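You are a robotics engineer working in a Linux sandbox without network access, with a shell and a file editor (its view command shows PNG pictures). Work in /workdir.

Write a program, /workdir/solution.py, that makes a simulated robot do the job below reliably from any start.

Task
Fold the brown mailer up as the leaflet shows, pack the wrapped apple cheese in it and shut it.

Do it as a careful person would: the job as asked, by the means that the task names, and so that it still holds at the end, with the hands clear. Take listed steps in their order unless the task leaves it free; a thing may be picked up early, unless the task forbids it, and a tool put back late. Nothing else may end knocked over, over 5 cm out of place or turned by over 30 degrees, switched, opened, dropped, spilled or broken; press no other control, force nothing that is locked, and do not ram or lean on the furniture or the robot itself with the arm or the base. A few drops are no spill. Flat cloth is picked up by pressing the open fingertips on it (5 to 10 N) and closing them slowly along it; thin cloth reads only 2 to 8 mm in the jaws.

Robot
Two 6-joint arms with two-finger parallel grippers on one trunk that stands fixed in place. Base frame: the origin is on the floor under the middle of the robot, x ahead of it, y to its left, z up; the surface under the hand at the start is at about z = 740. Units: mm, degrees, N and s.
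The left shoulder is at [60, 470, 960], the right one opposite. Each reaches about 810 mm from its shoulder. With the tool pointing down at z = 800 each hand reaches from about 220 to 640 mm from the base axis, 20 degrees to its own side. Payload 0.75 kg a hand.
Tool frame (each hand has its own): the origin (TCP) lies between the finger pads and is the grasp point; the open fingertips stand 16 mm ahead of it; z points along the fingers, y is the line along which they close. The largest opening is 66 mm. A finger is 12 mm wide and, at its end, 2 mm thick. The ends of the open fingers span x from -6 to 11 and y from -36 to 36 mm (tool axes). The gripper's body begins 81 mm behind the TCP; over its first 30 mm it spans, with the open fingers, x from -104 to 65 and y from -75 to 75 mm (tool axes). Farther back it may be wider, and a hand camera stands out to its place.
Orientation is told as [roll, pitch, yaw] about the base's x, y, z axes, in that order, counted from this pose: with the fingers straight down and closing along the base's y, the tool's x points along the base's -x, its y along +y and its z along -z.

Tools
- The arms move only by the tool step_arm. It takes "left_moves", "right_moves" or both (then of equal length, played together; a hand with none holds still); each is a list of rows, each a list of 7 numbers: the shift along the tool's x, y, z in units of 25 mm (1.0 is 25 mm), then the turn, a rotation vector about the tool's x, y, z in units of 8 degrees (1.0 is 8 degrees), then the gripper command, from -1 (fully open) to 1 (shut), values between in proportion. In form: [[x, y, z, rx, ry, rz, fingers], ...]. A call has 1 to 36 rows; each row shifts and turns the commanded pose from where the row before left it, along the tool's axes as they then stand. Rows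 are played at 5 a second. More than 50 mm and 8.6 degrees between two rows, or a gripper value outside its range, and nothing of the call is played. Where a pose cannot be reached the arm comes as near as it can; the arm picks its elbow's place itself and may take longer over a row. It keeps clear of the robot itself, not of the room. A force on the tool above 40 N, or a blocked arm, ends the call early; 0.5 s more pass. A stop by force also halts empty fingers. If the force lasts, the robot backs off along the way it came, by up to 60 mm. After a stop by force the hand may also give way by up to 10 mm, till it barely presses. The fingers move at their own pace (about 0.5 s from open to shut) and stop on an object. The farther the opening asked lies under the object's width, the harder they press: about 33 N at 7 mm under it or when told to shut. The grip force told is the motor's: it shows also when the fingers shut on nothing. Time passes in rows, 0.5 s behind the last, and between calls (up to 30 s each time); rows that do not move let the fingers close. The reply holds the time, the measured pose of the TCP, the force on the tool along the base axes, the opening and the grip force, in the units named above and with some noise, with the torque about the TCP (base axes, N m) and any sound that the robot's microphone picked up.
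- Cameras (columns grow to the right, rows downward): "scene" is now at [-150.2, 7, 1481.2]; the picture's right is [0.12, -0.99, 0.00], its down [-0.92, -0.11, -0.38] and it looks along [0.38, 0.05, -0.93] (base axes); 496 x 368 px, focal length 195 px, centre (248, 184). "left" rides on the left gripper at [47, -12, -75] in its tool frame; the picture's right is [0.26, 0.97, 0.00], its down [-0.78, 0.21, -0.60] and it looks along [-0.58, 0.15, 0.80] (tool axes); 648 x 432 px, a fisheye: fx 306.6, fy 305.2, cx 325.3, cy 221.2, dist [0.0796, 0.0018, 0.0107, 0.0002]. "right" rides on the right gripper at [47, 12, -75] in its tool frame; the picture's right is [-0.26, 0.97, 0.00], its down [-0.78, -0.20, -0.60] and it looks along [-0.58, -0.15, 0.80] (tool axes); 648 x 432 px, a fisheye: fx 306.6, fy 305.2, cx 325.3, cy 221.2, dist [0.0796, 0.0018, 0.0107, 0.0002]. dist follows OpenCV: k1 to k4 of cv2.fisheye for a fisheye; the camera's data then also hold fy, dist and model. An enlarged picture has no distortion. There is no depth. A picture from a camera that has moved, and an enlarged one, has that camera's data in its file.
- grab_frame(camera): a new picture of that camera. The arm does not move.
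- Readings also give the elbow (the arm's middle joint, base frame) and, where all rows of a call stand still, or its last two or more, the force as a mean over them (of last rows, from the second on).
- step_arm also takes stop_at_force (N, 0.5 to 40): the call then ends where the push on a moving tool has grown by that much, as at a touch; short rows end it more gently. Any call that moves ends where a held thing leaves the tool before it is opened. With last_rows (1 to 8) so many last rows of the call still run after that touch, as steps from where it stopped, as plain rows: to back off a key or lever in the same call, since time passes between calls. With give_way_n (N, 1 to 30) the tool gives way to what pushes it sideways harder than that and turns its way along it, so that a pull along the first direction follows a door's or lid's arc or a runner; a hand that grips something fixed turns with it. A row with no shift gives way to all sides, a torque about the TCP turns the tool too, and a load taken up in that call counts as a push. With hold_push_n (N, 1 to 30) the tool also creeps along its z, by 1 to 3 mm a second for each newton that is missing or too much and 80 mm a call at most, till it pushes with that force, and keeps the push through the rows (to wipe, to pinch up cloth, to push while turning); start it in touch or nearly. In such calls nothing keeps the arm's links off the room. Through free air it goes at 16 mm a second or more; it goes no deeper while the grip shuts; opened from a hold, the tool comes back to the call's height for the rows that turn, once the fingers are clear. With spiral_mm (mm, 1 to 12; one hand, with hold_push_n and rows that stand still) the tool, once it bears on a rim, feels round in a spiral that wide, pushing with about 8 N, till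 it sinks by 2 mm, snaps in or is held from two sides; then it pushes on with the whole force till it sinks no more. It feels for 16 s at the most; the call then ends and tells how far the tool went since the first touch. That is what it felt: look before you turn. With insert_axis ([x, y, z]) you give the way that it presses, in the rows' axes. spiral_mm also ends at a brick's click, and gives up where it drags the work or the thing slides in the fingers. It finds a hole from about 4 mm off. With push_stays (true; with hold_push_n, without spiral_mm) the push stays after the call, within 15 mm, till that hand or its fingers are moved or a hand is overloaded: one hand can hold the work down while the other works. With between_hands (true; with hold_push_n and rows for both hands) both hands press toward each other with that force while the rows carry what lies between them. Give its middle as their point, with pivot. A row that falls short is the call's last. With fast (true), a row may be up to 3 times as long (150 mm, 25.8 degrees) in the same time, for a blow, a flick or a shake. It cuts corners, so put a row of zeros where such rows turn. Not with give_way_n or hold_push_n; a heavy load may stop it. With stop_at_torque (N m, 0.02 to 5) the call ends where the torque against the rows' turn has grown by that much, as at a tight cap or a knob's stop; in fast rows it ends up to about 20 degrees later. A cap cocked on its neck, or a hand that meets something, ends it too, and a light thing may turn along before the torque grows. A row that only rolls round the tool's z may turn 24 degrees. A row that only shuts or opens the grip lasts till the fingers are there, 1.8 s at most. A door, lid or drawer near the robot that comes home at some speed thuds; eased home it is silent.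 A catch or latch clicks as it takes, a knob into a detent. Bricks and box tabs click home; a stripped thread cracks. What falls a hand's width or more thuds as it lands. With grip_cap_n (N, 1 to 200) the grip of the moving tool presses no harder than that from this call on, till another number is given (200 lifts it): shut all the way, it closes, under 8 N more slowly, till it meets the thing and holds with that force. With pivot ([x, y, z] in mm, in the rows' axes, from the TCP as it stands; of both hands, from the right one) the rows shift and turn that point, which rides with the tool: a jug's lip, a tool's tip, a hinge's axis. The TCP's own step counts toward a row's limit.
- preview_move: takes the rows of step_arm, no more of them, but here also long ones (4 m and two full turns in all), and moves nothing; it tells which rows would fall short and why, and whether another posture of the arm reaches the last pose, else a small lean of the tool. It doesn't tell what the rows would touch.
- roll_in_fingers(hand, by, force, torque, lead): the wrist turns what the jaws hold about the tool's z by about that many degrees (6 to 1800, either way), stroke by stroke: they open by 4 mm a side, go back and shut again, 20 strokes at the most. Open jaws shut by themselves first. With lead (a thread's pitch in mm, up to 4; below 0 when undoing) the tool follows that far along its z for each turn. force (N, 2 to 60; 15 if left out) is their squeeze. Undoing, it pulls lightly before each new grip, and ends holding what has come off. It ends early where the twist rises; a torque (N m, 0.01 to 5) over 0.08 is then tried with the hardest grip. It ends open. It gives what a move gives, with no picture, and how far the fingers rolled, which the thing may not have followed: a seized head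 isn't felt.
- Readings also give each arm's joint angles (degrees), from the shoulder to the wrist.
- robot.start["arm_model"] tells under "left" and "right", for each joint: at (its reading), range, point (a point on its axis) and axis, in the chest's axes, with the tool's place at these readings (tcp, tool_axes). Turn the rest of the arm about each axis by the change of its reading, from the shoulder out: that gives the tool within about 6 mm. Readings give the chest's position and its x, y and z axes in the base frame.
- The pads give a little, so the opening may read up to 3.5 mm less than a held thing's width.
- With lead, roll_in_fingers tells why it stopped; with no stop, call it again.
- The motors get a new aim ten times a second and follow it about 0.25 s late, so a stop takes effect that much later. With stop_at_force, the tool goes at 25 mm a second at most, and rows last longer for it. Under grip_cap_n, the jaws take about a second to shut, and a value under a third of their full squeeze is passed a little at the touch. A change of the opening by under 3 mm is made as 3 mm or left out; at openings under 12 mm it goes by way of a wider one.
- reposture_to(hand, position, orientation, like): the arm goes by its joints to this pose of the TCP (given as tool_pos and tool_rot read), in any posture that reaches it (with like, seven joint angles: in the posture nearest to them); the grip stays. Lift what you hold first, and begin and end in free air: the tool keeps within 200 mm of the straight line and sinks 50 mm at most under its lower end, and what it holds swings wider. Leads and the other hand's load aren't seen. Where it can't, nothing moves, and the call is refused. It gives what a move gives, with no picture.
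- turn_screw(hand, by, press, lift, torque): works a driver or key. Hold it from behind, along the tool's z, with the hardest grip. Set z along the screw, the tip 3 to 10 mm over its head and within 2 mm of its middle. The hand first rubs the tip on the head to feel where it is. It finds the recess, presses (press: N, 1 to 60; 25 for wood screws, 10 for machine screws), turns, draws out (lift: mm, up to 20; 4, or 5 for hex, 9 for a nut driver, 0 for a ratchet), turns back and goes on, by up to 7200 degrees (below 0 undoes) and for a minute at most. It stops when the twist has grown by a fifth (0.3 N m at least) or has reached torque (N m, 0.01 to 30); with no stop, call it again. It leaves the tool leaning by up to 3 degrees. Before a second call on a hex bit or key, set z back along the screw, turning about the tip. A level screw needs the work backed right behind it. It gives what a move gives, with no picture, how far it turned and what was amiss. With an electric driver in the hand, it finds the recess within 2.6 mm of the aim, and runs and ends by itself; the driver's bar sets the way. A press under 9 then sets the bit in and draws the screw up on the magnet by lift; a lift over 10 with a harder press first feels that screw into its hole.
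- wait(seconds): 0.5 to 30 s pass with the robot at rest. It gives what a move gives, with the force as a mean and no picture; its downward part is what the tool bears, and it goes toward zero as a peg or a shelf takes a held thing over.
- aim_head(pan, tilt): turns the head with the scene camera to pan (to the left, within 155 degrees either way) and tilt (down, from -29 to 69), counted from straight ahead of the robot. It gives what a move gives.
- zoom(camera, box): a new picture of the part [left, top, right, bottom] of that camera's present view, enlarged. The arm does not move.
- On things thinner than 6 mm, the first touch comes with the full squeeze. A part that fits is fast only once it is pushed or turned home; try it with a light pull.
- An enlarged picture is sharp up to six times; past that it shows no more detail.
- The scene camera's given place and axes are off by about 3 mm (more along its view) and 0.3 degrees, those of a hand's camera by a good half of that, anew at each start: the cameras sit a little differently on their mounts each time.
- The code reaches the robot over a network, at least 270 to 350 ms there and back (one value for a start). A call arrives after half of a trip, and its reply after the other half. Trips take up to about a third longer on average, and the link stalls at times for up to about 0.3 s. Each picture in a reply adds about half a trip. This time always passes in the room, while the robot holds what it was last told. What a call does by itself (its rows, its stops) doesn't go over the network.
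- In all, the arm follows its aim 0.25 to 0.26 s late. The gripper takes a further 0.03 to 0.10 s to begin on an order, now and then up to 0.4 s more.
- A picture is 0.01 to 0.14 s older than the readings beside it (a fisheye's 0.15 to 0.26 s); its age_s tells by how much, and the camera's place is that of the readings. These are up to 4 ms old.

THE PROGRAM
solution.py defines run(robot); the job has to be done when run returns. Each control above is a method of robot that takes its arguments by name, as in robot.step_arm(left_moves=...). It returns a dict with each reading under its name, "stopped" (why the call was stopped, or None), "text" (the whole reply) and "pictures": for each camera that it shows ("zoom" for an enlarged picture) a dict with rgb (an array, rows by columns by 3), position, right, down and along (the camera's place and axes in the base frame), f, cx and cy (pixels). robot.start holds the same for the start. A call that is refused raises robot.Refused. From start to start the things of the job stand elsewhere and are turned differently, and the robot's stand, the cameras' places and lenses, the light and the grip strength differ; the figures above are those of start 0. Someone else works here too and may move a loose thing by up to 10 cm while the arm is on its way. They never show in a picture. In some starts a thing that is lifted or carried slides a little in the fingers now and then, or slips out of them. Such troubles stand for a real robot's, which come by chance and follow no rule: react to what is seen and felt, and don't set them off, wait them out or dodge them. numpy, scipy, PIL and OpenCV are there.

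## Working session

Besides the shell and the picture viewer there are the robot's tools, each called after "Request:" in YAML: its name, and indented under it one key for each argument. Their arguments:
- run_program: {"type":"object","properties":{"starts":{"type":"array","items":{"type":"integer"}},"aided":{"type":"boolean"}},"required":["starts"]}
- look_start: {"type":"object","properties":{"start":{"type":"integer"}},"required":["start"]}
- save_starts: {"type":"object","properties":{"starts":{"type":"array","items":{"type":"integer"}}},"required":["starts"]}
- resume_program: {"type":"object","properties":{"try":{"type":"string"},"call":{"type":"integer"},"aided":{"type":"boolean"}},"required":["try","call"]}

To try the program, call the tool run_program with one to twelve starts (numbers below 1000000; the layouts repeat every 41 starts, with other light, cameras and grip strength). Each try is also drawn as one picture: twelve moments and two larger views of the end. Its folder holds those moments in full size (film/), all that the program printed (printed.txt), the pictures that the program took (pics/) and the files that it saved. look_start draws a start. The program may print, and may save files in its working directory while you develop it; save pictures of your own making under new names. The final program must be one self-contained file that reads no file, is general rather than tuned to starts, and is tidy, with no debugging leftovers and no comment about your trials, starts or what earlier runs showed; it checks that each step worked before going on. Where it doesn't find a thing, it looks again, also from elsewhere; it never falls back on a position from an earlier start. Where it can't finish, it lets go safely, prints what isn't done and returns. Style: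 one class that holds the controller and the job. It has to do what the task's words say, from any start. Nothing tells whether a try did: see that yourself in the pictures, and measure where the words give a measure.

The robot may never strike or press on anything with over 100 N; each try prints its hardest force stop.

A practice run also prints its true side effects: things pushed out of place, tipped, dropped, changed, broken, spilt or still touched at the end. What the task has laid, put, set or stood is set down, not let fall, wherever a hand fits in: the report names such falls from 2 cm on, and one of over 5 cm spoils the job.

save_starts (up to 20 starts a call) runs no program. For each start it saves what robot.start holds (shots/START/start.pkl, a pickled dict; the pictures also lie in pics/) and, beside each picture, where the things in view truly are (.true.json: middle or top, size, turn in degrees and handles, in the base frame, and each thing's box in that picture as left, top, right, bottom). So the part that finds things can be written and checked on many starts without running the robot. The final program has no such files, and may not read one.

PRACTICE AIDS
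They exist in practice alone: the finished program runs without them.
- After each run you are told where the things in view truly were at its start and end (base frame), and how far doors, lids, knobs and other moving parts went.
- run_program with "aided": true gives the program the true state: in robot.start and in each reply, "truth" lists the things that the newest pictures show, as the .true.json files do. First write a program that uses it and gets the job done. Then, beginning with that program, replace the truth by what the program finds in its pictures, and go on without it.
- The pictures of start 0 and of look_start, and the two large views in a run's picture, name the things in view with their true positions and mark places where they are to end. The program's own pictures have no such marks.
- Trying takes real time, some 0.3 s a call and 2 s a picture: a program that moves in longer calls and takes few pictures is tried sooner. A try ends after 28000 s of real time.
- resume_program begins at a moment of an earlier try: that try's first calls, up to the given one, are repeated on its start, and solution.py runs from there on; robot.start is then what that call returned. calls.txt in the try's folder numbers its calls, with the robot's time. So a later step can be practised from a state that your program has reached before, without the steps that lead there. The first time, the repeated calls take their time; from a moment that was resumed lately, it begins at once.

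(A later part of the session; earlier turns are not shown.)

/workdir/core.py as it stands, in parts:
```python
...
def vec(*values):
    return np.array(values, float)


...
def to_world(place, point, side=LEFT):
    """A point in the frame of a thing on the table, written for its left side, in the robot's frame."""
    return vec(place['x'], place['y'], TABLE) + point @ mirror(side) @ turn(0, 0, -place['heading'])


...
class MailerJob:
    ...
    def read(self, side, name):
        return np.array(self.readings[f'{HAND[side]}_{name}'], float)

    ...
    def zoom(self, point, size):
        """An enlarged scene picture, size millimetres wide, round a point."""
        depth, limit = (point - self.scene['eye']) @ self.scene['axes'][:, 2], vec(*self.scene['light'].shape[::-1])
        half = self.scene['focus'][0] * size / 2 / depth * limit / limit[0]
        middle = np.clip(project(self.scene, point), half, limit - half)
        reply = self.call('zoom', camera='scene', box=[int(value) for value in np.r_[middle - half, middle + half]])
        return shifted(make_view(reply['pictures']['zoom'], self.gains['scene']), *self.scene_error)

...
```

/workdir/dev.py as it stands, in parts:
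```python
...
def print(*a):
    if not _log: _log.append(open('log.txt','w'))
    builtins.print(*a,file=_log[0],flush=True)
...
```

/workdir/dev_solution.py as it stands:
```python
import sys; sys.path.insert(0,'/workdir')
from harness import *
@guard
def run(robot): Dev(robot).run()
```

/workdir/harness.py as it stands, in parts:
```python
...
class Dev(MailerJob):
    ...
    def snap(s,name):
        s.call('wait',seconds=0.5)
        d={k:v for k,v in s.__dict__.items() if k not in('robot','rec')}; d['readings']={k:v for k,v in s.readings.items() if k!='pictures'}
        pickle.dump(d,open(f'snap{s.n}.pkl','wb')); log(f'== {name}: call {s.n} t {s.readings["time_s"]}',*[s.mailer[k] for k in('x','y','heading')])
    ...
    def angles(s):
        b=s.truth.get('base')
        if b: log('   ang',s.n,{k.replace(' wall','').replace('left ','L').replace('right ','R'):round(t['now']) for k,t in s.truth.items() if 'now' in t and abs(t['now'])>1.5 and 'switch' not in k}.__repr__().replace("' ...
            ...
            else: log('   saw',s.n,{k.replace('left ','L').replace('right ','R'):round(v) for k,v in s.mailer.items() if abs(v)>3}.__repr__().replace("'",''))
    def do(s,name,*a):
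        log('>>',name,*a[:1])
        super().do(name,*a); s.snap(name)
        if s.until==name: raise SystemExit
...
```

Request:
run_program:
  starts: [130,215,347,592,2764,58113]

```text
start 130: the program ran to its end; ended at 1137 s after 533 calls; force stops 0; side effects: none; picture: runs/100_start130/film.png
truly, at the start (base frame, mm): brown mailer middle [369.0, 133.0, 741.0], turned -74.0 degrees; wrapped apple cheese middle [378.0, -227.0, 756.0], turned -94.0 degrees; brown mailer inside top [373.0, 134.0, 743.0], turned -74.0 degrees; brown mailer front wall middle [280.0, 107.0, 741.0], turned to 0.0 degrees (shut 90.0, open 0.0); brown mailer left front ear middle [248.0, 225.0, 741.0], turned to -0.0 degrees (shut 90.0, open 0.0); brown mailer left outer wall middle [334.0, 258.0, 741.0], turned to 0.0 degrees (shut 90.0, open 0.0); brown mailer right inner wall middle [424.0, -59.0, 741.0], turned to 0.0 degrees (shut 90.0, open 0.0); brown mailer right front ear middle [315.0, -10.0, 741.0], turned to -0.0 degrees (shut 90.0, open 0.0); brown mailer back wall middle [459.0, 158.0, 741.0], turned to -0.0 degrees (shut 90.0, open 0.0); brown mailer right wall top middle [414.0, -26.0, 741.0], turned to 0.0 degrees (shut 90.0, open 0.0); brown mailer left wall top middle [325.0, 291.0, 741.0], turned to 0.0 degrees (shut 90.0, open 0.0); brown mailer right outer wall middle [405.0, 8.0, 741.0], turned to 0.0 degrees (shut 90.0, open 0.0); brown mailer left back ear middle [424.0, 275.0, 741.0], turned to 0.0 degrees (shut 90.0, open 0.0); brown mailer left inner wall middle [315.0, 324.0, 741.0], turned to 0.0 degrees (shut 90.0, open 0.0); brown mailer right back ear middle [491.0, 40.0, 741.0], turned to 0.0 degrees (shut 90.0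, open 0.0); brown mailer lid middle [547.0, 183.0, 741.0], turned to 0.0 degrees (shut 90.0, open 0.0)
truly, at the end (base frame, mm): brown mailer middle [394.0, 3.0, 741.0], turned -89.0 degrees; brown mailer left wall top middle [392.0, 98.0, 805.0], turned to 80.0 degrees (shut 90.0, open 0.0); brown mailer right wall top middle [396.0, -92.0, 805.0], turned to 80.9 degrees (shut 90.0, open 0.0); brown mailer left outer wall middle [392.0, 101.0, 773.0], turned to 89.6 degrees (shut 90.0, open 0.0); brown mailer right outer wall middle [396.0, -96.0, 773.0], turned to 89.6 degrees (shut 90.0, open 0.0); brown mailer left inner wall middle [392.0, 94.0, 775.0], turned to 99.2 degrees (shut 90.0, open 0.0); brown mailer left front ear middle [358.0, 97.0, 772.0], turned to 89.5 degrees (shut 90.0, open 0.0); brown mailer left back ear middle [426.0, 99.0, 771.0], turned to 89.6 degrees (shut 90.0, open 0.0); brown mailer left lid wing middle [393.0, 90.0, 779.0], turned to 89.0 degrees (shut 90.0, open 0.0); brown mailer right inner wall middle [396.0, -89.0, 775.0], turned to 98.7 degrees (shut 90.0, open 0.0); brown mailer right front ear middle [362.0, -93.0, 772.0], turned to 89.6 degrees (shut 90.0, open 0.0); brown mailer right lid wing middle [396.0, -85.0, 779.0], turned to 88.7 degrees (shut 90.0, open 0.0); brown mailer lid middle [394.0, 3.0, 802.0], turned to 91.0 degrees (shut 90.0, open 0.0); brown mailer tuck flap middle [335.0, 2.0, 772.0], turned to 88.6 degrees (shut 90.0, open 0.0); brown mailer front wall middle [332.0, 2.0, 773.0], turned to 89.2 degrees (shut 90.0, open 0.0); brown mailer back wall middle [455.0, 4.0, 773.0], turned to 91.2 degrees (shut 90.0, open 0.0)
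truly, parts that move: brown mailer front wall turns from 90 (shut) to 0 (open) degrees: 0 at the start, 0 to 156.9 on the way, 89.2 at the end; brown mailer left front ear turns from 90 (shut) to 0 (open) degrees: -0 at the start, -63.2 to 145.8 on the way, 89.5 at the end; brown mailer left outer wall turns from 90 (shut) to 0 (open) degrees: 0 at the start, -0.4 to 90 on the way, 89.6 at the end; brown mailer right inner wall turns from 90 (shut) to 0 (open) degrees: 0 at the start, 0 to 110.1 on the way, 98.7 at the end; brown mailer right front ear turns from 90 (shut) to 0 (open) degrees: -0 at the start, -65.3 to 148.9 on the way, 89.6 at the end; brown mailer back wall turns from 90 (shut) to 0 (open) degrees: -0 at the start, -0 to 152.7 on the way, 91.2 at the end; brown mailer right wall top turns from 90 (shut) to 0 (open) degrees: 0 at the start, -0.3 to 96.5 on the way, 80.9 at the end; brown mailer left wall top turns from 90 (shut) to 0 (open) degrees: 0 at the start, -0.4 to 109.9 on the way, 80 at the end
The mailer is folded and shut, with the cheese in it.

start 215: the program ran to its end; ended at 1437 s after 719 calls; force stops 0; side effects: none; picture: runs/100_start215/film.png
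truly, at the start (base frame, mm): brown mailer middle [376.0, 112.0, 741.0], turned -72.0 degrees; wrapped apple cheese middle [359.0, -234.0, 756.0], turned -103.0 degrees; brown mailer inside top [380.0, 113.0, 743.0], turned -72.0 degrees; brown mailer front wall middle [288.0, 83.0, 741.0], turned to 0.0 degrees (shut 90.0, open 0.0); brown mailer left front ear middle [251.0, 200.0, 741.0], turned to -0.0 degrees (shut 90.0, open 0.0); brown mailer left outer wall middle [336.0, 236.0, 741.0], turned to 0.0 degrees (shut 90.0, open 0.0); brown mailer left wall top middle [325.0, 269.0, 741.0], turned to 0.0 degrees (shut 90.0, open 0.0); brown mailer back wall middle [465.0, 140.0, 741.0], turned to -0.0 degrees (shut 90.0, open 0.0); brown mailer left back ear middle [426.0, 256.0, 741.0], turned to 0.0 degrees (shut 90.0, open 0.0); brown mailer left inner wall middle [315.0, 301.0, 741.0], turned to 0.0 degrees (shut 90.0, open 0.0); brown mailer right front ear middle [326.0, -33.0, 741.0], turned to -0.0 degrees (shut 90.0, open 0.0); brown mailer right outer wall middle [416.0, -12.0, 741.0], turned to 0.0 degrees (shut 90.0, open 0.0); brown mailer right back ear middle [501.0, 23.0, 741.0], turned to 0.0 degrees (shut 90.0, open 0.0); brown mailer right wall top middle [427.0, -45.0, 741.0], turned to 0.0 degrees (shut 90.0, open 0.0); brown mailer lid middle [552.0, 168.0, 741.0], turned to 0.0 degrees (shut 90.0, open 0.0); brown mailer left lid wing middle [519.0, 274.0, 741.0], turned to 0.0 degrees (shut 90.0, open 0.0)
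truly, at the end (base frame, mm): brown mailer middle [370.0, -109.0, 741.0], turned -74.0 degrees; wrapped apple cheese middle [587.0, -320.0, 756.0], turned -90.0 degrees; brown mailer inside top [374.0, -107.0, 743.0], turned -74.0 degrees; brown mailer right wall top middle [408.0, -241.0, 794.0], turned to 37.8 degrees (shut 90.0, open 0.0); brown mailer right inner wall middle [400.0, -213.0, 808.0], turned to 70.1 degrees (shut 90.0, open 0.0); brown mailer right lid wing middle [474.0, -193.0, 864.0], turned to 0.0 degrees (shut 90.0, open 0.0); brown mailer right outer wall middle [403.0, -222.0, 766.0], turned to 51.2 degrees (shut 90.0, open 0.0); brown mailer right front ear middle [360.0, -212.0, 775.0], turned to 85.7 degrees (shut 90.0, open 0.0); brown mailer right back ear middle [433.0, -191.0, 775.0], turned to 85.5 degrees (shut 90.0, open 0.0); brown mailer lid middle [443.0, -87.0, 864.0], turned to -0.1 degrees (shut 90.0, open 0.0); brown mailer front wall middle [307.0, -127.0, 772.0], turned to 82.5 degrees (shut 90.0, open 0.0); brown mailer tuck flap middle [454.0, -84.0, 951.0], turned to -0.0 degrees (shut 90.0, open 0.0); brown mailer back wall middle [433.0, -90.0, 773.0], turned to 83.0 degrees (shut 90.0, open 0.0); brown mailer left inner wall middle [315.0, 81.0, 751.0], turned to 18.3 degrees (shut 90.0, open 0.0); brown mailer left lid wing middle [413.0, 19.0, 865.0], turned to 0.7 degrees (shut 90.0, open 0.0); brown mailer left wall top middle [324.0, 50.0, 742.0], turned to 0.3 degrees (shut 90.0, open 0.0)
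truly, parts that move: brown mailer front wall turns from 90 (shut) to 0 (open) degrees: 0 at the start, 0 to 157.1 on the way, 82.5 at the end; brown mailer left front ear turns from 90 (shut) to 0 (open) degrees: -0 at the start, -62.1 to 141.8 on the way, 81.4 at the end; brown mailer left outer wall turns from 90 (shut) to 0 (open) degrees: 0 at the start, -0.8 to 0.7 on the way, -0 at the end; brown mailer left wall top turns from 90 (shut) to 0 (open) degrees: 0 at the start, -0.4 to 0.6 on the way, 0.3 at the end; brown mailer back wall turns from 90 (shut) to 0 (open) degrees: -0 at the start, -0 to 151.5 on the way, 83 at the end; brown mailer left back ear turns from 90 (shut) to 0 (open) degrees: 0 at the start, -41.5 to 151.9 on the way, 87.9 at the end; brown mailer left inner wall turns from 90 (shut) to 0 (open) degrees: 0 at the start, 0 to 46.7 on the way, 18.3 at the end; brown mailer right front ear turns from 90 (shut) to 0 (open) degrees: -0 at the start, -65.7 to 148.4 on the way, 85.7 at the end
shift mailer was cut short: the right hand cannot reach [ 374. -205.  876.]
shift mailer was cut short: the right hand cannot reach [ 376. -208.  876.]
shift mailer was cut short: the right hand cannot reach [ 378. -210.  876.]
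shift mailer was cut short: the right hand cannot reach [ 379. -212.  876.]
shift mailer was cut short: the right hand cannot reach [ 380. -214.  876.]
shift mailer was cut short: the right hand cannot reach [ 382. -217.  876.]
shift mailer was cut short: the right hand cannot reach [ 384. -219.  876.]
shift mailer was cut short: the right hand cannot reach [ 385. -220.  876.]
shift mailer was cut short: the right hand cannot reach [ 387. -222.  876.]
shift mailer was cut short: the right hand cannot reach [ 388. -224.  876.]
shift mailer was cut short: the right hand cannot reach [ 390. -227.  876.]
Not done: shift mailer and all that follows it (it failed again and again).

start 347: the program ran to its end; ended at 1185 s after 544 calls; force stops 0; side effects: none; picture: runs/100_start347/film.png
truly, at the start (base frame, mm): brown mailer middle [282.0, 215.0, 741.0], turned -104.0 degrees; wrapped apple cheese middle [303.0, -128.0, 756.0], turned -99.0 degrees; brown mailer inside top [286.0, 214.0, 743.0], turned -104.0 degrees; brown mailer right back ear middle [342.0, 74.0, 741.0], turned to 0.0 degrees (shut 90.0, open 0.0); brown mailer right lid wing middle [436.0, 64.0, 741.0], turned to 0.0 degrees (shut 90.0, open 0.0); brown mailer right inner wall middle [235.0, 21.0, 741.0], turned to 0.0 degrees (shut 90.0, open 0.0); brown mailer right wall top middle [243.0, 55.0, 741.0], turned to 0.0 degrees (shut 90.0, open 0.0); brown mailer right outer wall middle [251.0, 88.0, 741.0], turned to 0.0 degrees (shut 90.0, open 0.0); brown mailer left inner wall middle [329.0, 408.0, 741.0], turned to 0.0 degrees (shut 90.0, open 0.0); brown mailer left back ear middle [400.0, 312.0, 741.0], turned to 0.0 degrees (shut 90.0, open 0.0); brown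 mailer left wall top middle [321.0, 375.0, 741.0], turned to 0.0 degrees (shut 90.0, open 0.0); brown mailer left outer wall middle [313.0, 341.0, 741.0], turned to 0.0 degrees (shut 90.0, open 0.0); brown mailer back wall middle [373.0, 193.0, 741.0], turned to -0.0 degrees (shut 90.0, open 0.0); brown mailer left lid wing middle [488.0, 278.0, 741.0], turned to 0.0 degrees (shut 90.0, open 0.0); brown mailer lid middle [461.0, 171.0, 741.0], turned to 0.0 degrees (shut 90.0, open 0.0); brown mailer right front ear middle [164.0, 118.0, 741.0], turned to -0.0 degrees (shut 90.0, open 0.0)
truly, at the end (base frame, mm): brown mailer middle [395.0, 10.0, 741.0], turned -91.0 degrees; brown mailer left wall top middle [396.0, 106.0, 805.0], turned to 81.0 degrees (shut 90.0, open 0.0); brown mailer right wall top middle [393.0, -85.0, 805.0], turned to 82.1 degrees (shut 90.0, open 0.0); brown mailer left outer wall middle [396.0, 109.0, 773.0], turned to 89.6 degrees (shut 90.0, open 0.0); brown mailer right outer wall middle [393.0, -88.0, 773.0], turned to 89.7 degrees (shut 90.0, open 0.0); brown mailer left front ear middle [361.0, 106.0, 772.0], turned to 89.5 degrees (shut 90.0, open 0.0); brown mailer left inner wall middle [396.0, 102.0, 775.0], turned to 98.3 degrees (shut 90.0, open 0.0); brown mailer left lid wing middle [396.0, 98.0, 779.0], turned to 89.0 degrees (shut 90.0, open 0.0); brown mailer left back ear middle [429.0, 105.0, 771.0], turned to 89.6 degrees (shut 90.0, open 0.0); brown mailer right inner wall middle [394.0, -81.0, 774.0], turned to 98.3 degrees (shut 90.0, open 0.0); brown mailer right front ear middle [359.0, -84.0, 772.0], turned to 89.6 degrees (shut 90.0, open 0.0); brown mailer right lid wing middle [394.0, -77.0, 779.0], turned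 to 87.9 degrees (shut 90.0, open 0.0); brown mailer lid middle [395.0, 10.0, 802.0], turned to 91.0 degrees (shut 90.0, open 0.0); brown mailer tuck flap middle [336.0, 11.0, 772.0], turned to 88.6 degrees (shut 90.0, open 0.0); brown mailer front wall middle [333.0, 11.0, 773.0], turned to 89.2 degrees (shut 90.0, open 0.0); brown mailer back wall middle [455.0, 10.0, 773.0], turned to 91.2 degrees (shut 90.0, open 0.0)
truly, parts that move: brown mailer right back ear turns from 90 (shut) to 0 (open) degrees: 0 at the start, -50.6 to 153.5 on the way, 89.5 at the end; brown mailer right lid wing turns from 90 (shut) to 0 (open) degrees: 0 at the start, -1.1 to 89.9 on the way, 87.9 at the end; brown mailer right inner wall turns from 90 (shut) to 0 (open) degrees: 0 at the start, 0 to 108.2 on the way, 98.3 at the end; brown mailer right wall top turns from 90 (shut) to 0 (open) degrees: 0 at the start, -3.5 to 110 on the way, 82.1 at the end; brown mailer right outer wall turns from 90 (shut) to 0 (open) degrees: 0 at the start, -0.3 to 90 on the way, 89.7 at the end; brown mailer left inner wall turns from 90 (shut) to 0 (open) degrees: 0 at the start, 0 to 109.4 on the way, 98.3 at the end; brown mailer left back ear turns from 90 (shut) to 0 (open) degrees: 0 at the start, -50.3 to 153.1 on the way, 89.6 at the end; brown mailer left wall top turns from 90 (shut) to 0 (open) degrees: 0 at the start, -1.5 to 109.6 on the way, 81 at the end
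The mailer is folded and shut, with the cheese in it.

start 592: the program ran to its end; ended at 1233 s after 559 calls; force stops 0; side effects: none; picture: runs/100_start592/film.png
truly, at the start (base frame, mm): brown mailer middle [324.0, 276.0, 741.0], turned -110.0 degrees; wrapped apple cheese middle [281.0, -85.0, 756.0], turned -96.0 degrees; brown mailer inside top [327.0, 274.0, 743.0], turned -110.0 degrees; brown mailer right inner wall middle [255.0, 89.0, 741.0], turned to 0.0 degrees (shut 90.0, open 0.0); brown mailer right wall top middle [267.0, 121.0, 741.0], turned to 0.0 degrees (shut 90.0, open 0.0); brown mailer right outer wall middle [279.0, 154.0, 741.0], turned to 0.0 degrees (shut 90.0, open 0.0); brown mailer right back ear middle [368.0, 129.0, 741.0], turned to 0.0 degrees (shut 90.0, open 0.0); brown mailer right front ear middle [195.0, 192.0, 741.0], turned to -0.0 degrees (shut 90.0, open 0.0); brown mailer right lid wing middle [460.0, 108.0, 741.0], turned to 0.0 degrees (shut 90.0, open 0.0); brown mailer left wall top middle [380.0, 431.0, 741.0], turned to 0.0 degrees (shut 90.0, open 0.0); brown mailer back wall middle [411.0, 244.0, 741.0], turned to -0.0 degrees (shut 90.0, open 0.0); brown mailer left inner wall middle [392.0, 463.0, 741.0], turned to 0.0 degrees (shut 90.0, open 0.0); brown mailer left outer wall middle [368.0, 398.0, 741.0], turned to 0.0 degrees (shut 90.0, open 0.0); brown mailer left back ear middle [452.0, 359.0, 741.0], turned to 0.0 degrees (shut 90.0, open 0.0); brown mailer front wall middle [236.0, 308.0, 741.0], turned to 0.0 degrees (shut 90.0, open 0.0); brown mailer left front ear middle [279.0, 422.0, 741.0], turned to -0.0 degrees (shut 90.0, open 0.0)
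truly, at the end (base frame, mm): brown mailer middle [403.0, 0.0, 741.0], turned -91.0 degrees; wrapped apple cheese middle [404.0, 3.0, 759.0], turned 0.0 degrees; brown mailer left wall top middle [404.0, 95.0, 805.0], turned to 89.0 degrees (shut 90.0, open 0.0); brown mailer right wall top middle [401.0, -95.0, 804.0], turned to 94.9 degrees (shut 90.0, open 0.0); brown mailer left outer wall middle [404.0, 99.0, 773.0], turned to 89.6 degrees (shut 90.0, open 0.0); brown mailer right outer wall middle [401.0, -98.0, 773.0], turned to 89.6 degrees (shut 90.0, open 0.0); brown mailer left front ear middle [369.0, 96.0, 772.0], turned to 89.5 degrees (shut 90.0, open 0.0); brown mailer left inner wall middle [404.0, 92.0, 774.0], turned to 90.4 degrees (shut 90.0, open 0.0); brown mailer left back ear middle [437.0, 95.0, 771.0], turned to 89.6 degrees (shut 90.0, open 0.0); brown mailer left lid wing middle [404.0, 88.0, 779.0], turned to 89.0 degrees (shut 90.0, open 0.0); brown mailer right inner wall middle [401.0, -92.0, 773.0], turned to 85.5 degrees (shut 90.0, open 0.0); brown mailer right front ear middle [367.0, -94.0, 772.0], turned to 89.5 degrees (shut 90.0, open 0.0); brown mailer right lid wing middle [402.0, -88.0, 779.0], turned to 87.9 degrees (shut 90.0, open 0.0); brown mailer lid middle [403.0, 0.0, 802.0], turned to 91.0 degrees (shut 90.0, open 0.0); brown mailer tuck flap middle [344.0, 1.0, 772.0], turned to 88.6 degrees (shut 90.0, open 0.0); brown mailer front wall middle [341.0, 1.0, 773.0], turned to 89.2 degrees (shut 90.0, open 0.0)
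truly, parts that move: brown mailer right inner wall turns from 90 (shut) to 0 (open) degrees: 0 at the start, 0 to 109.7 on the way, 85.5 at the end; brown mailer right wall top turns from 90 (shut) to 0 (open) degrees: 0 at the start, -0.3 to 101.5 on the way, 94.9 at the end; brown mailer right outer wall turns from 90 (shut) to 0 (open) degrees: 0 at the start, -2.1 to 90.4 on the way, 89.6 at the end; brown mailer right back ear turns from 90 (shut) to 0 (open) degrees: 0 at the start, -45.4 to 154 on the way, 89.5 at the end; brown mailer right front ear turns from 90 (shut) to 0 (open) degrees: -0 at the start, -70.7 to 149.1 on the way, 89.5 at the end; brown mailer right lid wing turns from 90 (shut) to 0 (open) degrees: 0 at the start, 0 to 89.2 on the way, 87.9 at the end; brown mailer left wall top turns from 90 (shut) to 0 (open) degrees: 0 at the start, -3.5 to 99.2 on the way, 89 at the end; brown mailer back wall turns from 90 (shut) to 0 (open) degrees: -0 at the start, -0 to 152.2 on the way, 91 at the end
The mailer is folded and shut, with the cheese in it.

start 2764: the program ran to its end; ended at 1257 s after 571 calls; force stops 0; side effects: none; picture: runs/100_start2764/film.png
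truly, at the start (base frame, mm): brown mailer middle [264.0, 281.0, 741.0], turned -109.0 degrees; wrapped apple cheese middle [310.0, -78.0, 756.0], turned -96.0 degrees; brown mailer inside top [268.0, 280.0, 743.0], turned -109.0 degrees; brown mailer right inner wall middle [200.0, 93.0, 741.0], turned to 0.0 degrees (shut 90.0, open 0.0); brown mailer right back ear middle [311.0, 135.0, 741.0], turned to 0.0 degrees (shut 90.0, open 0.0); brown mailer right wall top middle [211.0, 125.0, 741.0], turned to 0.0 degrees (shut 90.0, open 0.0); brown mailer right lid wing middle [404.0, 116.0, 741.0], turned to 0.0 degrees (shut 90.0, open 0.0); brown mailer right outer wall middle [222.0, 158.0, 741.0], turned to 0.0 degrees (shut 90.0, open 0.0); brown mailer left outer wall middle [307.0, 404.0, 741.0], turned to 0.0 degrees (shut 90.0, open 0.0); brown mailer left wall top middle [318.0, 437.0, 741.0], turned to 0.0 degrees (shut 90.0, open 0.0); brown mailer left inner wall middle [329.0, 469.0, 741.0], turned to 0.0 degrees (shut 90.0, open 0.0); brown mailer left front ear middle [218.0, 426.0, 741.0], turned to -0.0 degrees (shut 90.0, open 0.0); brown mailer right front ear middle [138.0, 195.0, 741.0], turned to -0.0 degrees (shut 90.0, open 0.0); brown mailer left back ear middle [391.0, 367.0, 741.0], turned to 0.0 degrees (shut 90.0, open 0.0); brown mailer back wall middle [353.0, 251.0, 741.0], turned to -0.0 degrees (shut 90.0, open 0.0); brown mailer lid middle [439.0, 221.0, 741.0], turned to 0.0 degrees (shut 90.0, open 0.0)
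truly, at the end (base frame, mm): brown mailer middle [409.0, -1.0, 741.0], turned -91.0 degrees; wrapped apple cheese middle [410.0, -6.0, 759.0], turned 0.0 degrees; brown mailer left wall top middle [411.0, 94.0, 805.0], turned to 88.9 degrees (shut 90.0, open 0.0); brown mailer right wall top middle [408.0, -97.0, 805.0], turned to 80.1 degrees (shut 90.0, open 0.0); brown mailer left outer wall middle [411.0, 97.0, 773.0], turned to 89.6 degrees (shut 90.0, open 0.0); brown mailer left front ear middle [376.0, 94.0, 772.0], turned to 89.5 degrees (shut 90.0, open 0.0); brown mailer left inner wall middle [411.0, 90.0, 774.0], turned to 90.5 degrees (shut 90.0, open 0.0); brown mailer right outer wall middle [408.0, -100.0, 773.0], turned to 89.6 degrees (shut 90.0, open 0.0); brown mailer left back ear middle [444.0, 93.0, 771.0], turned to 89.6 degrees (shut 90.0, open 0.0); brown mailer left lid wing middle [411.0, 86.0, 779.0], turned to 89.0 degrees (shut 90.0, open 0.0); brown mailer right inner wall middle [408.0, -93.0, 775.0], turned to 99.2 degrees (shut 90.0, open 0.0); brown mailer right front ear middle [374.0, -96.0, 772.0], turned to 89.5 degrees (shut 90.0, open 0.0); brown mailer right lid wing middle [409.0, -89.0, 779.0], turned to 89.0 degrees (shut 90.0, open 0.0); brown mailer lid middle [410.0, -1.0, 802.0], turned to 91.0 degrees (shut 90.0, open 0.0); brown mailer tuck flap middle [351.0, -1.0, 772.0], turned to 88.6 degrees (shut 90.0, open 0.0); brown mailer front wall middle [347.0, -1.0, 773.0], turned to 89.2 degrees (shut 90.0, open 0.0)
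truly, parts that move: brown mailer right inner wall turns from 90 (shut) to 0 (open) degrees: 0 at the start, 0 to 110.2 on the way, 99.2 at the end; brown mailer right back ear turns from 90 (shut) to 0 (open) degrees: 0 at the start, -50.7 to 151.3 on the way, 89.5 at the end; brown mailer right wall top turns from 90 (shut) to 0 (open) degrees: 0 at the start, -1.2 to 93.2 on the way, 80.1 at the end; brown mailer right lid wing turns from 90 (shut) to 0 (open) degrees: 0 at the start, -0.3 to 89.1 on the way, 89 at the end; brown mailer right outer wall turns from 90 (shut) to 0 (open) degrees: 0 at the start, -0.2 to 90.4 on the way, 89.6 at the end; brown mailer left outer wall turns from 90 (shut) to 0 (open) degrees: 0 at the start, -0.5 to 90.4 on the way, 89.6 at the end; brown mailer left wall top turns from 90 (shut) to 0 (open) degrees: 0 at the start, -0.5 to 97.1 on the way, 88.9 at the end; brown mailer left inner wall turns from 90 (shut) to 0 (open) degrees: 0 at the start, 0 to 106.5 on the way, 90.5 at the end
The mailer is folded and shut, with the cheese in it.

start 58113: the program ran to its end; ended at 1121 s after 527 calls; force stops 0; side effects: none; picture: runs/100_start58113/film.png
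truly, at the start (base frame, mm): brown mailer middle [335.0, 203.0, 741.0], turned -109.0 degrees; wrapped apple cheese middle [370.0, -170.0, 756.0], turned -90.0 degrees; brown mailer inside top [339.0, 202.0, 743.0], turned -109.0 degrees; brown mailer right inner wall middle [271.0, 15.0, 741.0], turned to 0.0 degrees (shut 90.0, open 0.0); brown mailer right wall top middle [282.0, 47.0, 741.0], turned to 0.0 degrees (shut 90.0, open 0.0); brown mailer right outer wall middle [293.0, 80.0, 741.0], turned to 0.0 degrees (shut 90.0, open 0.0); brown mailer left inner wall middle [399.0, 392.0, 741.0], turned to 0.0 degrees (shut 90.0, open 0.0); brown mailer left wall top middle [388.0, 360.0, 741.0], turned to 0.0 degrees (shut 90.0, open 0.0); brown mailer left back ear middle [461.0, 290.0, 741.0], turned to 0.0 degrees (shut 90.0, open 0.0); brown mailer right back ear middle [383.0, 58.0, 741.0], turned to 0.0 degrees (shut 90.0, open 0.0); brown mailer left outer wall middle [377.0, 326.0, 741.0], turned to 0.0 degrees (shut 90.0, open 0.0); brown mailer right front ear middle [209.0, 117.0, 741.0], turned to -0.0 degrees (shut 90.0, open 0.0); brown mailer left lid wing middle [546.0, 248.0, 741.0], turned to 0.0 degrees (shut 90.0, open 0.0); brown mailer left front ear middle [288.0, 349.0, 741.0], turned to -0.0 degrees (shut 90.0, open 0.0); brown mailer right lid wing middle [475.0, 39.0, 741.0], turned to 0.0 degrees (shut 90.0, open 0.0); brown mailer back wall middle [423.0, 173.0, 741.0], turned to -0.0 degrees (shut 90.0, open 0.0)
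truly, at the end (base frame, mm): brown mailer middle [399.0, 23.0, 741.0], turned -91.0 degrees; wrapped apple cheese middle [401.0, 28.0, 759.0], turned 0.0 degrees; brown mailer right wall top middle [397.0, -72.0, 805.0], turned to 81.2 degrees (shut 90.0, open 0.0); brown mailer left wall top middle [400.0, 119.0, 805.0], turned to 80.4 degrees (shut 90.0, open 0.0); brown mailer right outer wall middle [397.0, -75.0, 773.0], turned to 89.7 degrees (shut 90.0, open 0.0); brown mailer left outer wall middle [400.0, 122.0, 773.0], turned to 89.6 degrees (shut 90.0, open 0.0); brown mailer right inner wall middle [398.0, -68.0, 775.0], turned to 99.1 degrees (shut 90.0, open 0.0); brown mailer right front ear middle [363.0, -71.0, 772.0], turned to 89.6 degrees (shut 90.0, open 0.0); brown mailer right lid wing middle [398.0, -64.0, 779.0], turned to 87.9 degrees (shut 90.0, open 0.0); brown mailer left front ear middle [366.0, 119.0, 772.0], turned to 89.5 degrees (shut 90.0, open 0.0); brown mailer left inner wall middle [400.0, 115.0, 775.0], turned to 98.8 degrees (shut 90.0, open 0.0); brown mailer left lid wing middle [400.0, 111.0, 779.0], turned to 89.0 degrees (shut 90.0, open 0.0); brown mailer left back ear middle [434.0, 118.0, 771.0], turned to 89.6 degrees (shut 90.0, open 0.0); brown mailer lid middle [399.0, 23.0, 802.0], turned to 91.0 degrees (shut 90.0, open 0.0); brown mailer back wall middle [460.0, 23.0, 773.0], turned to 91.2 degrees (shut 90.0, open 0.0); brown mailer tuck flap middle [340.0, 24.0, 772.0], turned to 88.6 degrees (shut 90.0, open 0.0)
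truly, parts that move: brown mailer right inner wall turns from 90 (shut) to 0 (open) degrees: 0 at the start, 0 to 110.1 on the way, 99.1 at the end; brown mailer right wall top turns from 90 (shut) to 0 (open) degrees: 0 at the start, -0.9 to 85.1 on the way, 81.2 at the end; brown mailer right outer wall turns from 90 (shut) to 0 (open) degrees: 0 at the start, -0.1 to 90.4 on the way, 89.7 at the end; brown mailer left inner wall turns from 90 (shut) to 0 (open) degrees: 0 at the start, 0 to 105.6 on the way, 98.8 at the end; brown mailer left wall top turns from 90 (shut) to 0 (open) degrees: 0 at the start, -0.3 to 109.5 on the way, 80.4 at the end; brown mailer left back ear turns from 90 (shut) to 0 (open) degrees: 0 at the start, -48.5 to 157 on the way, 89.6 at the end; brown mailer right back ear turns from 90 (shut) to 0 (open) degrees: 0 at the start, -49.1 to 156.7 on the way, 89.5 at the end; brown mailer left outer wall turns from 90 (shut) to 0 (open) degrees: 0 at the start, -0.5 to 90 on the way, 89.6 at the end
The mailer is folded and shut, with the cheese in it.
```

```bash
cd /workdir && ls runs/100_start215 runs/100_start215/film | tr '\n' ' '; echo; ls runs/100_start215/pics/*.png | xargs -n1 basename | tr '\n' ' ' | cut -c1-1500; echo; awk '$2>640 && $2<900' runs/100_start215/calls.txt | grep -v step_arm | tr '\n' ';' | cut -c1-1800
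```

```text
runs/100_start215: calls.txt film film.png pics printed.txt solution.py  runs/100_start215/film: 00_0s.png 01_51s.png 02_87s.png 03_150s.png 04_306s.png 05_479s.png 06_571s.png 07_803s.png 08_1055s.png 09_1259s.png 10_1340s.png 11_1437s.png 
000_left.png 000_right.png 000_scene.png 005_scene.png 006_zoom.png 007_scene.png 008_zoom.png 012_scene.png 013_zoom.png 014_right.png 017_right.png 032_scene.png 033_zoom.png 034_scene.png 035_zoom.png 037_scene.png 038_zoom.png 039_left.png 052_scene.png 053_zoom.png 056_scene.png 057_zoom.png 058_left.png 059_right.png 071_scene.png 072_zoom.png 074_scene.png 075_zoom.png 076_left.png 077_right.png 080_scene.png 081_zoom.png 082_left.png 083_right.png 086_scene.png 087_zoom.png 088_left.png 089_right.png 091_scene.png 092_zoom.png 093_left.png 094_right.png 097_scene.png 098_zoom.png 099_left.png 100_right.png 102_zoom.png 103_scene.png 104_zoom.png 123_zoom.png 124_scene.png 125_zoom.png 144_zoom.png 145_scene.png 146_zoom.png 162_zoom.png 163_scene.png 164_zoom.png 182_zoom.png 183_scene.png 184_zoom.png 203_zoom.png 204_scene.png 205_zoom.png 244_zoom.png 245_scene.png 246_zoom.png 277_zoom.png 278_scene.png 279_zoom.png 303_zoom.png 304_scene.png 305_zoom.png 328_zoom.png 329_scene.png 330_zoom.png 367_zoom.png 368_scene.png 369_zoom.png 409_zoom.png 410_scene.png 411_zoom.png 445_zoom.png 483_zoom.png 484_scene.png 485_zoom.png 505_zoom.png 506_scene.png 507_zoom.png 529_zoom.png 530_scene.png 531_zoom.png 553_zoom.png 554_scene.png 555_zoom.png 577_zoom.png 578_scene.png 579_zoom.png 601_zoom.png 602_scene.png 603_zoom.png 625_zoom.png 626_scene.png 627_zoom.png 649_zoom.png 650_scene.png 651_zoom.png 673_zoom.png 674_scene.png 675_zoom.png 697_zoom.png 698_scene.pn

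295 641.3 s grab_frame;296 642.4 s zoom;312 672.5 s wait;326 698.9 s wait;332 711.7 s zoom;333 719.9 s grab_frame;334 720.8 s zoom;353 755.2 s wait;367 781.5 s wait;373 794.7 s zoom;374 802.7 s grab_frame;375 803.6 s zoom;394 837.2 s wait;408 870.4 s zoom;
```

View /workdir/runs/100_start215/film.png

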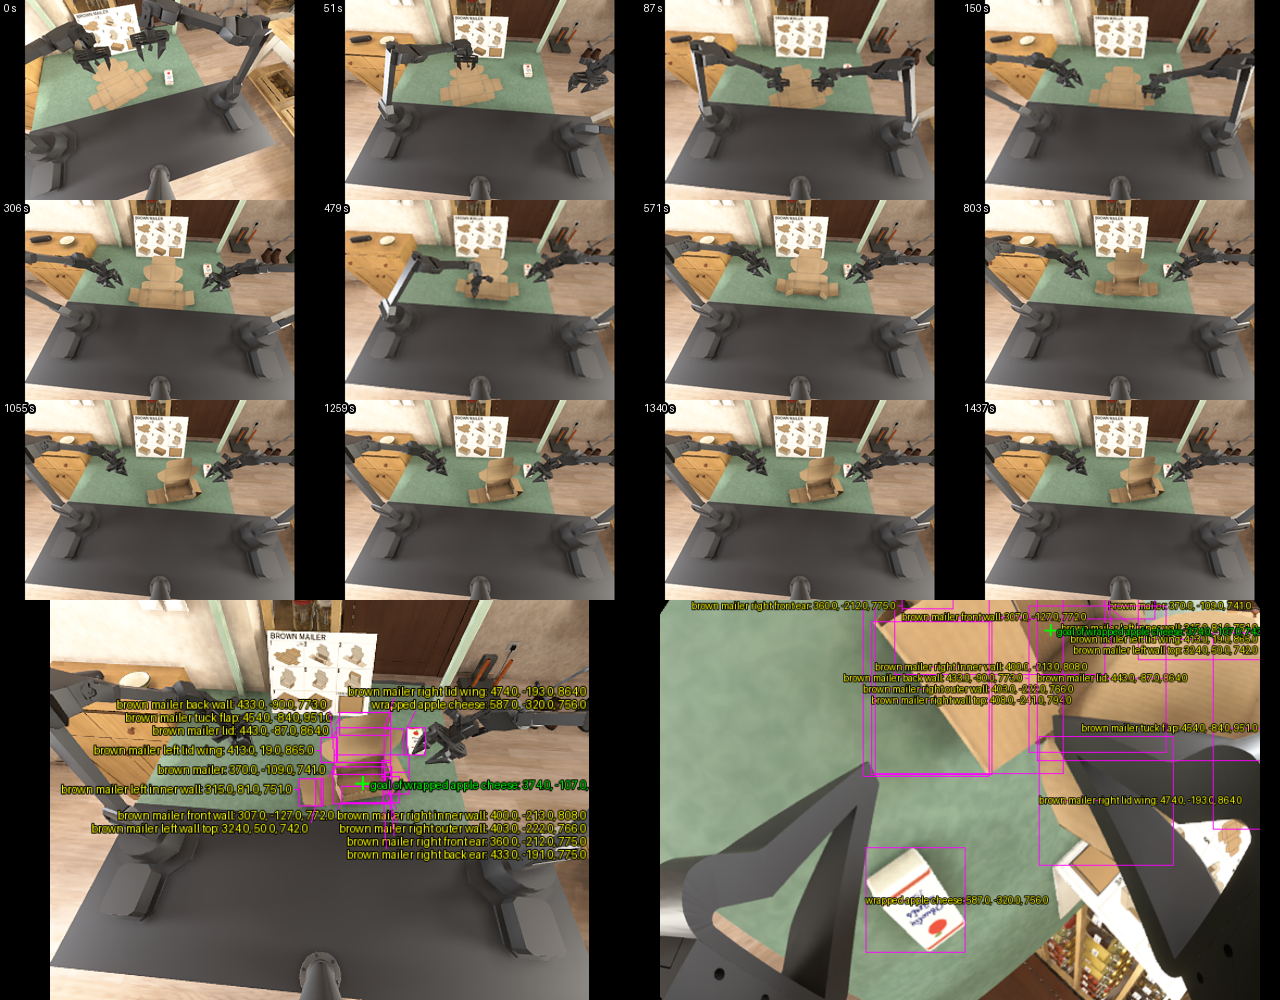

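```bash
cd /workdir && awk '$1>=405 && $1<=472' runs/100_start215/calls.txt | sed 's/ s / /; s/step_arm/s/' | tr '\n' ';'; python3 - <<'E'
from PIL import Image
ims=[Image.open(f'/workdir/runs/100_start215/pics/{n}_zoom.png').convert('RGB') for n in('409','445','483')]
print([i.size for i in ims]); w=430; ims=[i.resize((w,int(w*i.size[1]/i.size[0]))) for i in ims]
o=Image.new('RGB',(3*w,ims[0].size[1])); [o.paste(i,(k*w,0)) for k,i in enumerate(ims)]; o.save('/workdir/dbg.png')
E
```

```text
405 865.5 s;406 867.5 s;407 870.0 s;408 870.4 zoom;409 880.5 s;410 884.2 s;411 888.1 s;412 889.9 s;413 892.2 s;414 895.4 s;415 897.0 s;416 898.3 s;417 899.4 s;418 900.5 s;419 901.6 s;420 903.9 s;421 905.5 s;422 907.8 s;423 909.5 s;424 911.3 s;425 912.4 s;426 913.4 s;427 914.5 s;428 916.6 s;429 918.2 s;430 920.9 s;431 922.7 s;432 924.6 s;433 926.0 s;434 927.1 s;435 928.2 s;436 929.2 s;437 931.5 s;438 933.1 s;439 935.6 s;440 937.4 s;441 939.1 s;442 940.9 s;443 947.4 s;444 947.8 zoom;445 973.4 grab_frame;446 974.4 zoom;447 979.1 s;448 980.3 s;449 981.4 s;450 982.7 s;451 983.9 s;452 985.1 reposture_to;453 986.1 reposture_to;454 987.8 s;455 989.1 s;456 990.6 s;457 992.1 s;458 993.4 reposture_to;459 994.7 s;460 996.1 s;461 997.6 s;462 999.0 s;463 1000.5 s;464 1002.0 s;465 1003.9 reposture_to;466 1004.2 zoom;467 1012.0 grab_frame;468 1013.2 zoom;469 1017.9 s;470 1019.4 s;471 1020.5 s;472 1021.8 s;[(496, 368), (496, 368), (496, 368)]
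```

View /workdir/dbg.png

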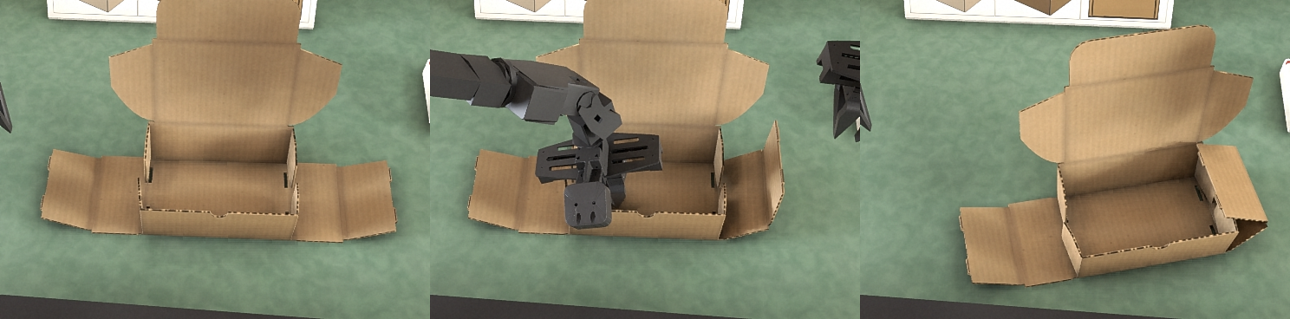

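```bash
cd /workdir && cat > solution.py <<'E'
import sys; sys.path.insert(0,'/workdir')
from harness import *
@guard
def run(robot):
    r=robot.start
    for k in('right_tool_pos','right_tool_rot','right_contact_force','right_width','left_tool_pos'): print(k,r[k])
    for c in('scene','right'): robot.grab_frame(camera=c)
    robot.zoom(camera='scene',box=[200,90,340,194])
E
sed -n '/^WALL_GRIP/p;/^WALL_LEAN/p' core.py
```

```text
WALL_GRIP, WALL_LEAN = -31.0, -8.0     # where and how leant the fingers work on a side wall, to clear the lid
```

Request:
resume_program:
  try: "100_start215"
  call: 414
  aided: true

```text
start 215: the program ran to its end; ended at 897 s after 3 calls; force stops 0; side effects: parcel box right side is still touched; parcel box right inner is still touched; picture: runs/101_start215/film.png
truly, at the start (base frame, mm): brown mailer middle [376.0, 112.0, 741.0], turned -72.0 degrees; wrapped apple cheese middle [359.0, -234.0, 756.0], turned -103.0 degrees; brown mailer inside top [380.0, 113.0, 743.0], turned -72.0 degrees; brown mailer front wall middle [288.0, 83.0, 741.0], turned to 0.0 degrees (shut 90.0, open 0.0); brown mailer left front ear middle [251.0, 200.0, 741.0], turned to -0.0 degrees (shut 90.0, open 0.0); brown mailer left outer wall middle [336.0, 236.0, 741.0], turned to 0.0 degrees (shut 90.0, open 0.0); brown mailer left wall top middle [325.0, 269.0, 741.0], turned to 0.0 degrees (shut 90.0, open 0.0); brown mailer back wall middle [465.0, 140.0, 741.0], turned to -0.0 degrees (shut 90.0, open 0.0); brown mailer left back ear middle [426.0, 256.0, 741.0], turned to 0.0 degrees (shut 90.0, open 0.0); brown mailer left inner wall middle [315.0, 301.0, 741.0], turned to 0.0 degrees (shut 90.0, open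 0.0); brown mailer right front ear middle [326.0, -33.0, 741.0], turned to -0.0 degrees (shut 90.0, open 0.0); brown mailer right outer wall middle [416.0, -12.0, 741.0], turned to 0.0 degrees (shut 90.0, open 0.0); brown mailer right back ear middle [501.0, 23.0, 741.0], turned to 0.0 degrees (shut 90.0, open 0.0); brown mailer right wall top middle [427.0, -45.0, 741.0], turned to 0.0 degrees (shut 90.0, open 0.0); brown mailer lid middle [552.0, 168.0, 741.0], turned to 0.0 degrees (shut 90.0, open 0.0); brown mailer left lid wing middle [519.0, 274.0, 741.0], turned to 0.0 degrees (shut 90.0, open 0.0)
truly, at the end (base frame, mm): brown mailer middle [388.0, 3.0, 741.0], turned -86.0 degrees; wrapped apple cheese middle [587.0, -320.0, 756.0], turned -90.0 degrees; brown mailer inside top [392.0, 3.0, 743.0], turned -86.0 degrees; brown mailer right front ear middle [358.0, -95.0, 774.0], turned to 89.5 degrees (shut 90.0, open 0.0); brown mailer right inner wall middle [393.0, -82.0, 779.0], turned to 111.7 degrees (shut 90.0, open 0.0); brown mailer right outer wall middle [394.0, -96.0, 773.0], turned to 89.5 degrees (shut 90.0, open 0.0); brown mailer right wall top middle [394.0, -93.0, 807.0], turned to 53.2 degrees (shut 90.0, open 0.0); brown mailer right back ear middle [433.0, -90.0, 776.0], turned to 89.5 degrees (shut 90.0, open 0.0); brown mailer front wall middle [324.0, -1.0, 773.0], turned to 85.8 degrees (shut 90.0, open 0.0); brown mailer left inner wall middle [376.0, 200.0, 751.0], turned to 18.3 degrees (shut 90.0, open 0.0); brown mailer left lid wing middle [462.0, 118.0, 864.0], turned to 0.7 degrees (shut 90.0, open 0.0); brown mailer left front ear middle [345.0, 99.0, 774.0], turned to 81.9 degrees (shut 90.0, open 0.0); brown mailer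 left wall top middle [378.0, 167.0, 742.0], turned to 0.2 degrees (shut 90.0, open 0.0); brown mailer left back ear middle [421.0, 101.0, 776.0], turned to 88.4 degrees (shut 90.0, open 0.0); brown mailer left outer wall middle [380.0, 132.0, 742.0], turned to 0.0 degrees (shut 90.0, open 0.0); brown mailer back wall middle [454.0, 7.0, 773.0], turned to 81.0 degrees (shut 90.0, open 0.0)
truly, parts that move: brown mailer front wall turns from 90 (shut) to 0 (open) degrees: 0 at the start, 0 to 157.1 on the way, 85.8 at the end; brown mailer left front ear turns from 90 (shut) to 0 (open) degrees: -0 at the start, -62.1 to 141.8 on the way, 81.9 at the end; brown mailer left outer wall turns from 90 (shut) to 0 (open) degrees: 0 at the start, -0.8 to 0.1 on the way, 0 at the end; brown mailer left wall top turns from 90 (shut) to 0 (open) degrees: 0 at the start, -0.4 to 0.6 on the way, 0.2 at the end; brown mailer back wall turns from 90 (shut) to 0 (open) degrees: -0 at the start, -0 to 151.5 on the way, 81 at the end; brown mailer left back ear turns from 90 (shut) to 0 (open) degrees: 0 at the start, -41.5 to 151.9 on the way, 88.4 at the end; brown mailer left inner wall turns from 90 (shut) to 0 (open) degrees: 0 at the start, 0 to 46.7 on the way, 18.3 at the end; brown mailer right front ear turns from 90 (shut) to 0 (open) degrees: -0 at the start, -65.7 to 148.4 on the way, 89.5 at the end
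right_tool_pos [363.7, -86.8, 786.1]
right_tool_rot [-5.2, -11.0, 5.4]
right_contact_force [3.4, 8.9, 3.1]
right_width 20.2
left_tool_pos [366.9, 176.9, 859.7]
```

```bash
cd /workdir && python3 - <<'E'
s=open('harness.py').read()
if 'def peek' not in s:
    s=s.replace("    def do(s,name,*a):","""    def peek(s,side): s.zoom(to_world(s.mailer,vec(0,95*side,40)),260); s.angles()
    def latch_side_wall(s,side,clicks):
        s.snap('before_latch'); s.peek(side); super().latch_side_wall(side,clicks); s.peek(side)
    def roll_side_wall(s,side):
        s.snap('before_roll'); super().roll_side_wall(side)
    def do(s,name,*a):""")
    open('harness.py','w').write(s)
E
cp dev_solution.py solution.py
```

```text
(no output)
```

Request:
run_program:
  starts: [215]
  aided: true

```text
start 215: the program ran to its end; ended at 1145 s after 533 calls; force stops 0; side effects: none; picture: runs/102_start215/film.png
truly, at the start (base frame, mm): brown mailer middle [376.0, 112.0, 741.0], turned -72.0 degrees; wrapped apple cheese middle [359.0, -234.0, 756.0], turned -103.0 degrees; brown mailer inside top [380.0, 113.0, 743.0], turned -72.0 degrees; brown mailer front wall middle [288.0, 83.0, 741.0], turned to 0.0 degrees (shut 90.0, open 0.0); brown mailer left front ear middle [251.0, 200.0, 741.0], turned to -0.0 degrees (shut 90.0, open 0.0); brown mailer left outer wall middle [336.0, 236.0, 741.0], turned to 0.0 degrees (shut 90.0, open 0.0); brown mailer left wall top middle [325.0, 269.0, 741.0], turned to 0.0 degrees (shut 90.0, open 0.0); brown mailer back wall middle [465.0, 140.0, 741.0], turned to -0.0 degrees (shut 90.0, open 0.0); brown mailer left back ear middle [426.0, 256.0, 741.0], turned to 0.0 degrees (shut 90.0, open 0.0); brown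 mailer left inner wall middle [315.0, 301.0, 741.0], turned to 0.0 degrees (shut 90.0, open 0.0); brown mailer right front ear middle [326.0, -33.0, 741.0], turned to -0.0 degrees (shut 90.0, open 0.0); brown mailer right outer wall middle [416.0, -12.0, 741.0], turned to 0.0 degrees (shut 90.0, open 0.0); brown mailer right back ear middle [501.0, 23.0, 741.0], turned to 0.0 degrees (shut 90.0, open 0.0); brown mailer right wall top middle [427.0, -45.0, 741.0], turned to 0.0 degrees (shut 90.0, open 0.0); brown mailer lid middle [552.0, 168.0, 741.0], turned to 0.0 degrees (shut 90.0, open 0.0); brown mailer left lid wing middle [519.0, 274.0, 741.0], turned to 0.0 degrees (shut 90.0, open 0.0)
truly, at the end (base frame, mm): brown mailer middle [392.0, 4.0, 741.0], turned -89.0 degrees; wrapped apple cheese middle [394.0, -1.0, 759.0], turned 2.0 degrees; brown mailer left wall top middle [390.0, 99.0, 805.0], turned to 82.2 degrees (shut 90.0, open 0.0); brown mailer right wall top middle [394.0, -91.0, 805.0], turned to 81.1 degrees (shut 90.0, open 0.0); brown mailer left outer wall middle [390.0, 103.0, 773.0], turned to 89.6 degrees (shut 90.0, open 0.0); brown mailer right outer wall middle [394.0, -94.0, 773.0], turned to 89.7 degrees (shut 90.0, open 0.0); brown mailer left inner wall middle [390.0, 96.0, 774.0], turned to 97.5 degrees (shut 90.0, open 0.0); brown mailer left front ear middle [356.0, 98.0, 772.0], turned to 89.5 degrees (shut 90.0, open 0.0); brown mailer left back ear middle [424.0, 100.0, 771.0], turned to 89.6 degrees (shut 90.0, open 0.0); brown mailer left lid wing middle [391.0, 92.0, 779.0], turned to 88.6 degrees (shut 90.0, open 0.0); brown mailer right inner wall middle [394.0, -88.0, 775.0], turned to 99.2 degrees (shut 90.0, open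 0.0); brown mailer right front ear middle [360.0, -92.0, 772.0], turned to 89.6 degrees (shut 90.0, open 0.0); brown mailer right lid wing middle [394.0, -84.0, 779.0], turned to 87.9 degrees (shut 90.0, open 0.0); brown mailer lid middle [393.0, 4.0, 802.0], turned to 91.0 degrees (shut 90.0, open 0.0); brown mailer tuck flap middle [333.0, 3.0, 772.0], turned to 88.6 degrees (shut 90.0, open 0.0); brown mailer front wall middle [330.0, 3.0, 773.0], turned to 89.2 degrees (shut 90.0, open 0.0)
truly, parts that move: brown mailer front wall turns from 90 (shut) to 0 (open) degrees: 0 at the start, 0 to 158.8 on the way, 89.2 at the end; brown mailer left front ear turns from 90 (shut) to 0 (open) degrees: -0 at the start, -64.4 to 145.6 on the way, 89.5 at the end; brown mailer left outer wall turns from 90 (shut) to 0 (open) degrees: 0 at the start, -0.9 to 90.2 on the way, 89.6 at the end; brown mailer left wall top turns from 90 (shut) to 0 (open) degrees: 0 at the start, -0.3 to 106 on the way, 82.2 at the end; brown mailer back wall turns from 90 (shut) to 0 (open) degrees: -0 at the start, -0 to 151.8 on the way, 91.2 at the end; brown mailer left back ear turns from 90 (shut) to 0 (open) degrees: 0 at the start, -42.5 to 155.6 on the way, 89.6 at the end; brown mailer left inner wall turns from 90 (shut) to 0 (open) degrees: 0 at the start, 0 to 106 on the way, 97.5 at the end; brown mailer right front ear turns from 90 (shut) to 0 (open) degrees: -0 at the start, -71.2 to 149.6 on the way, 89.6 at the end
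```

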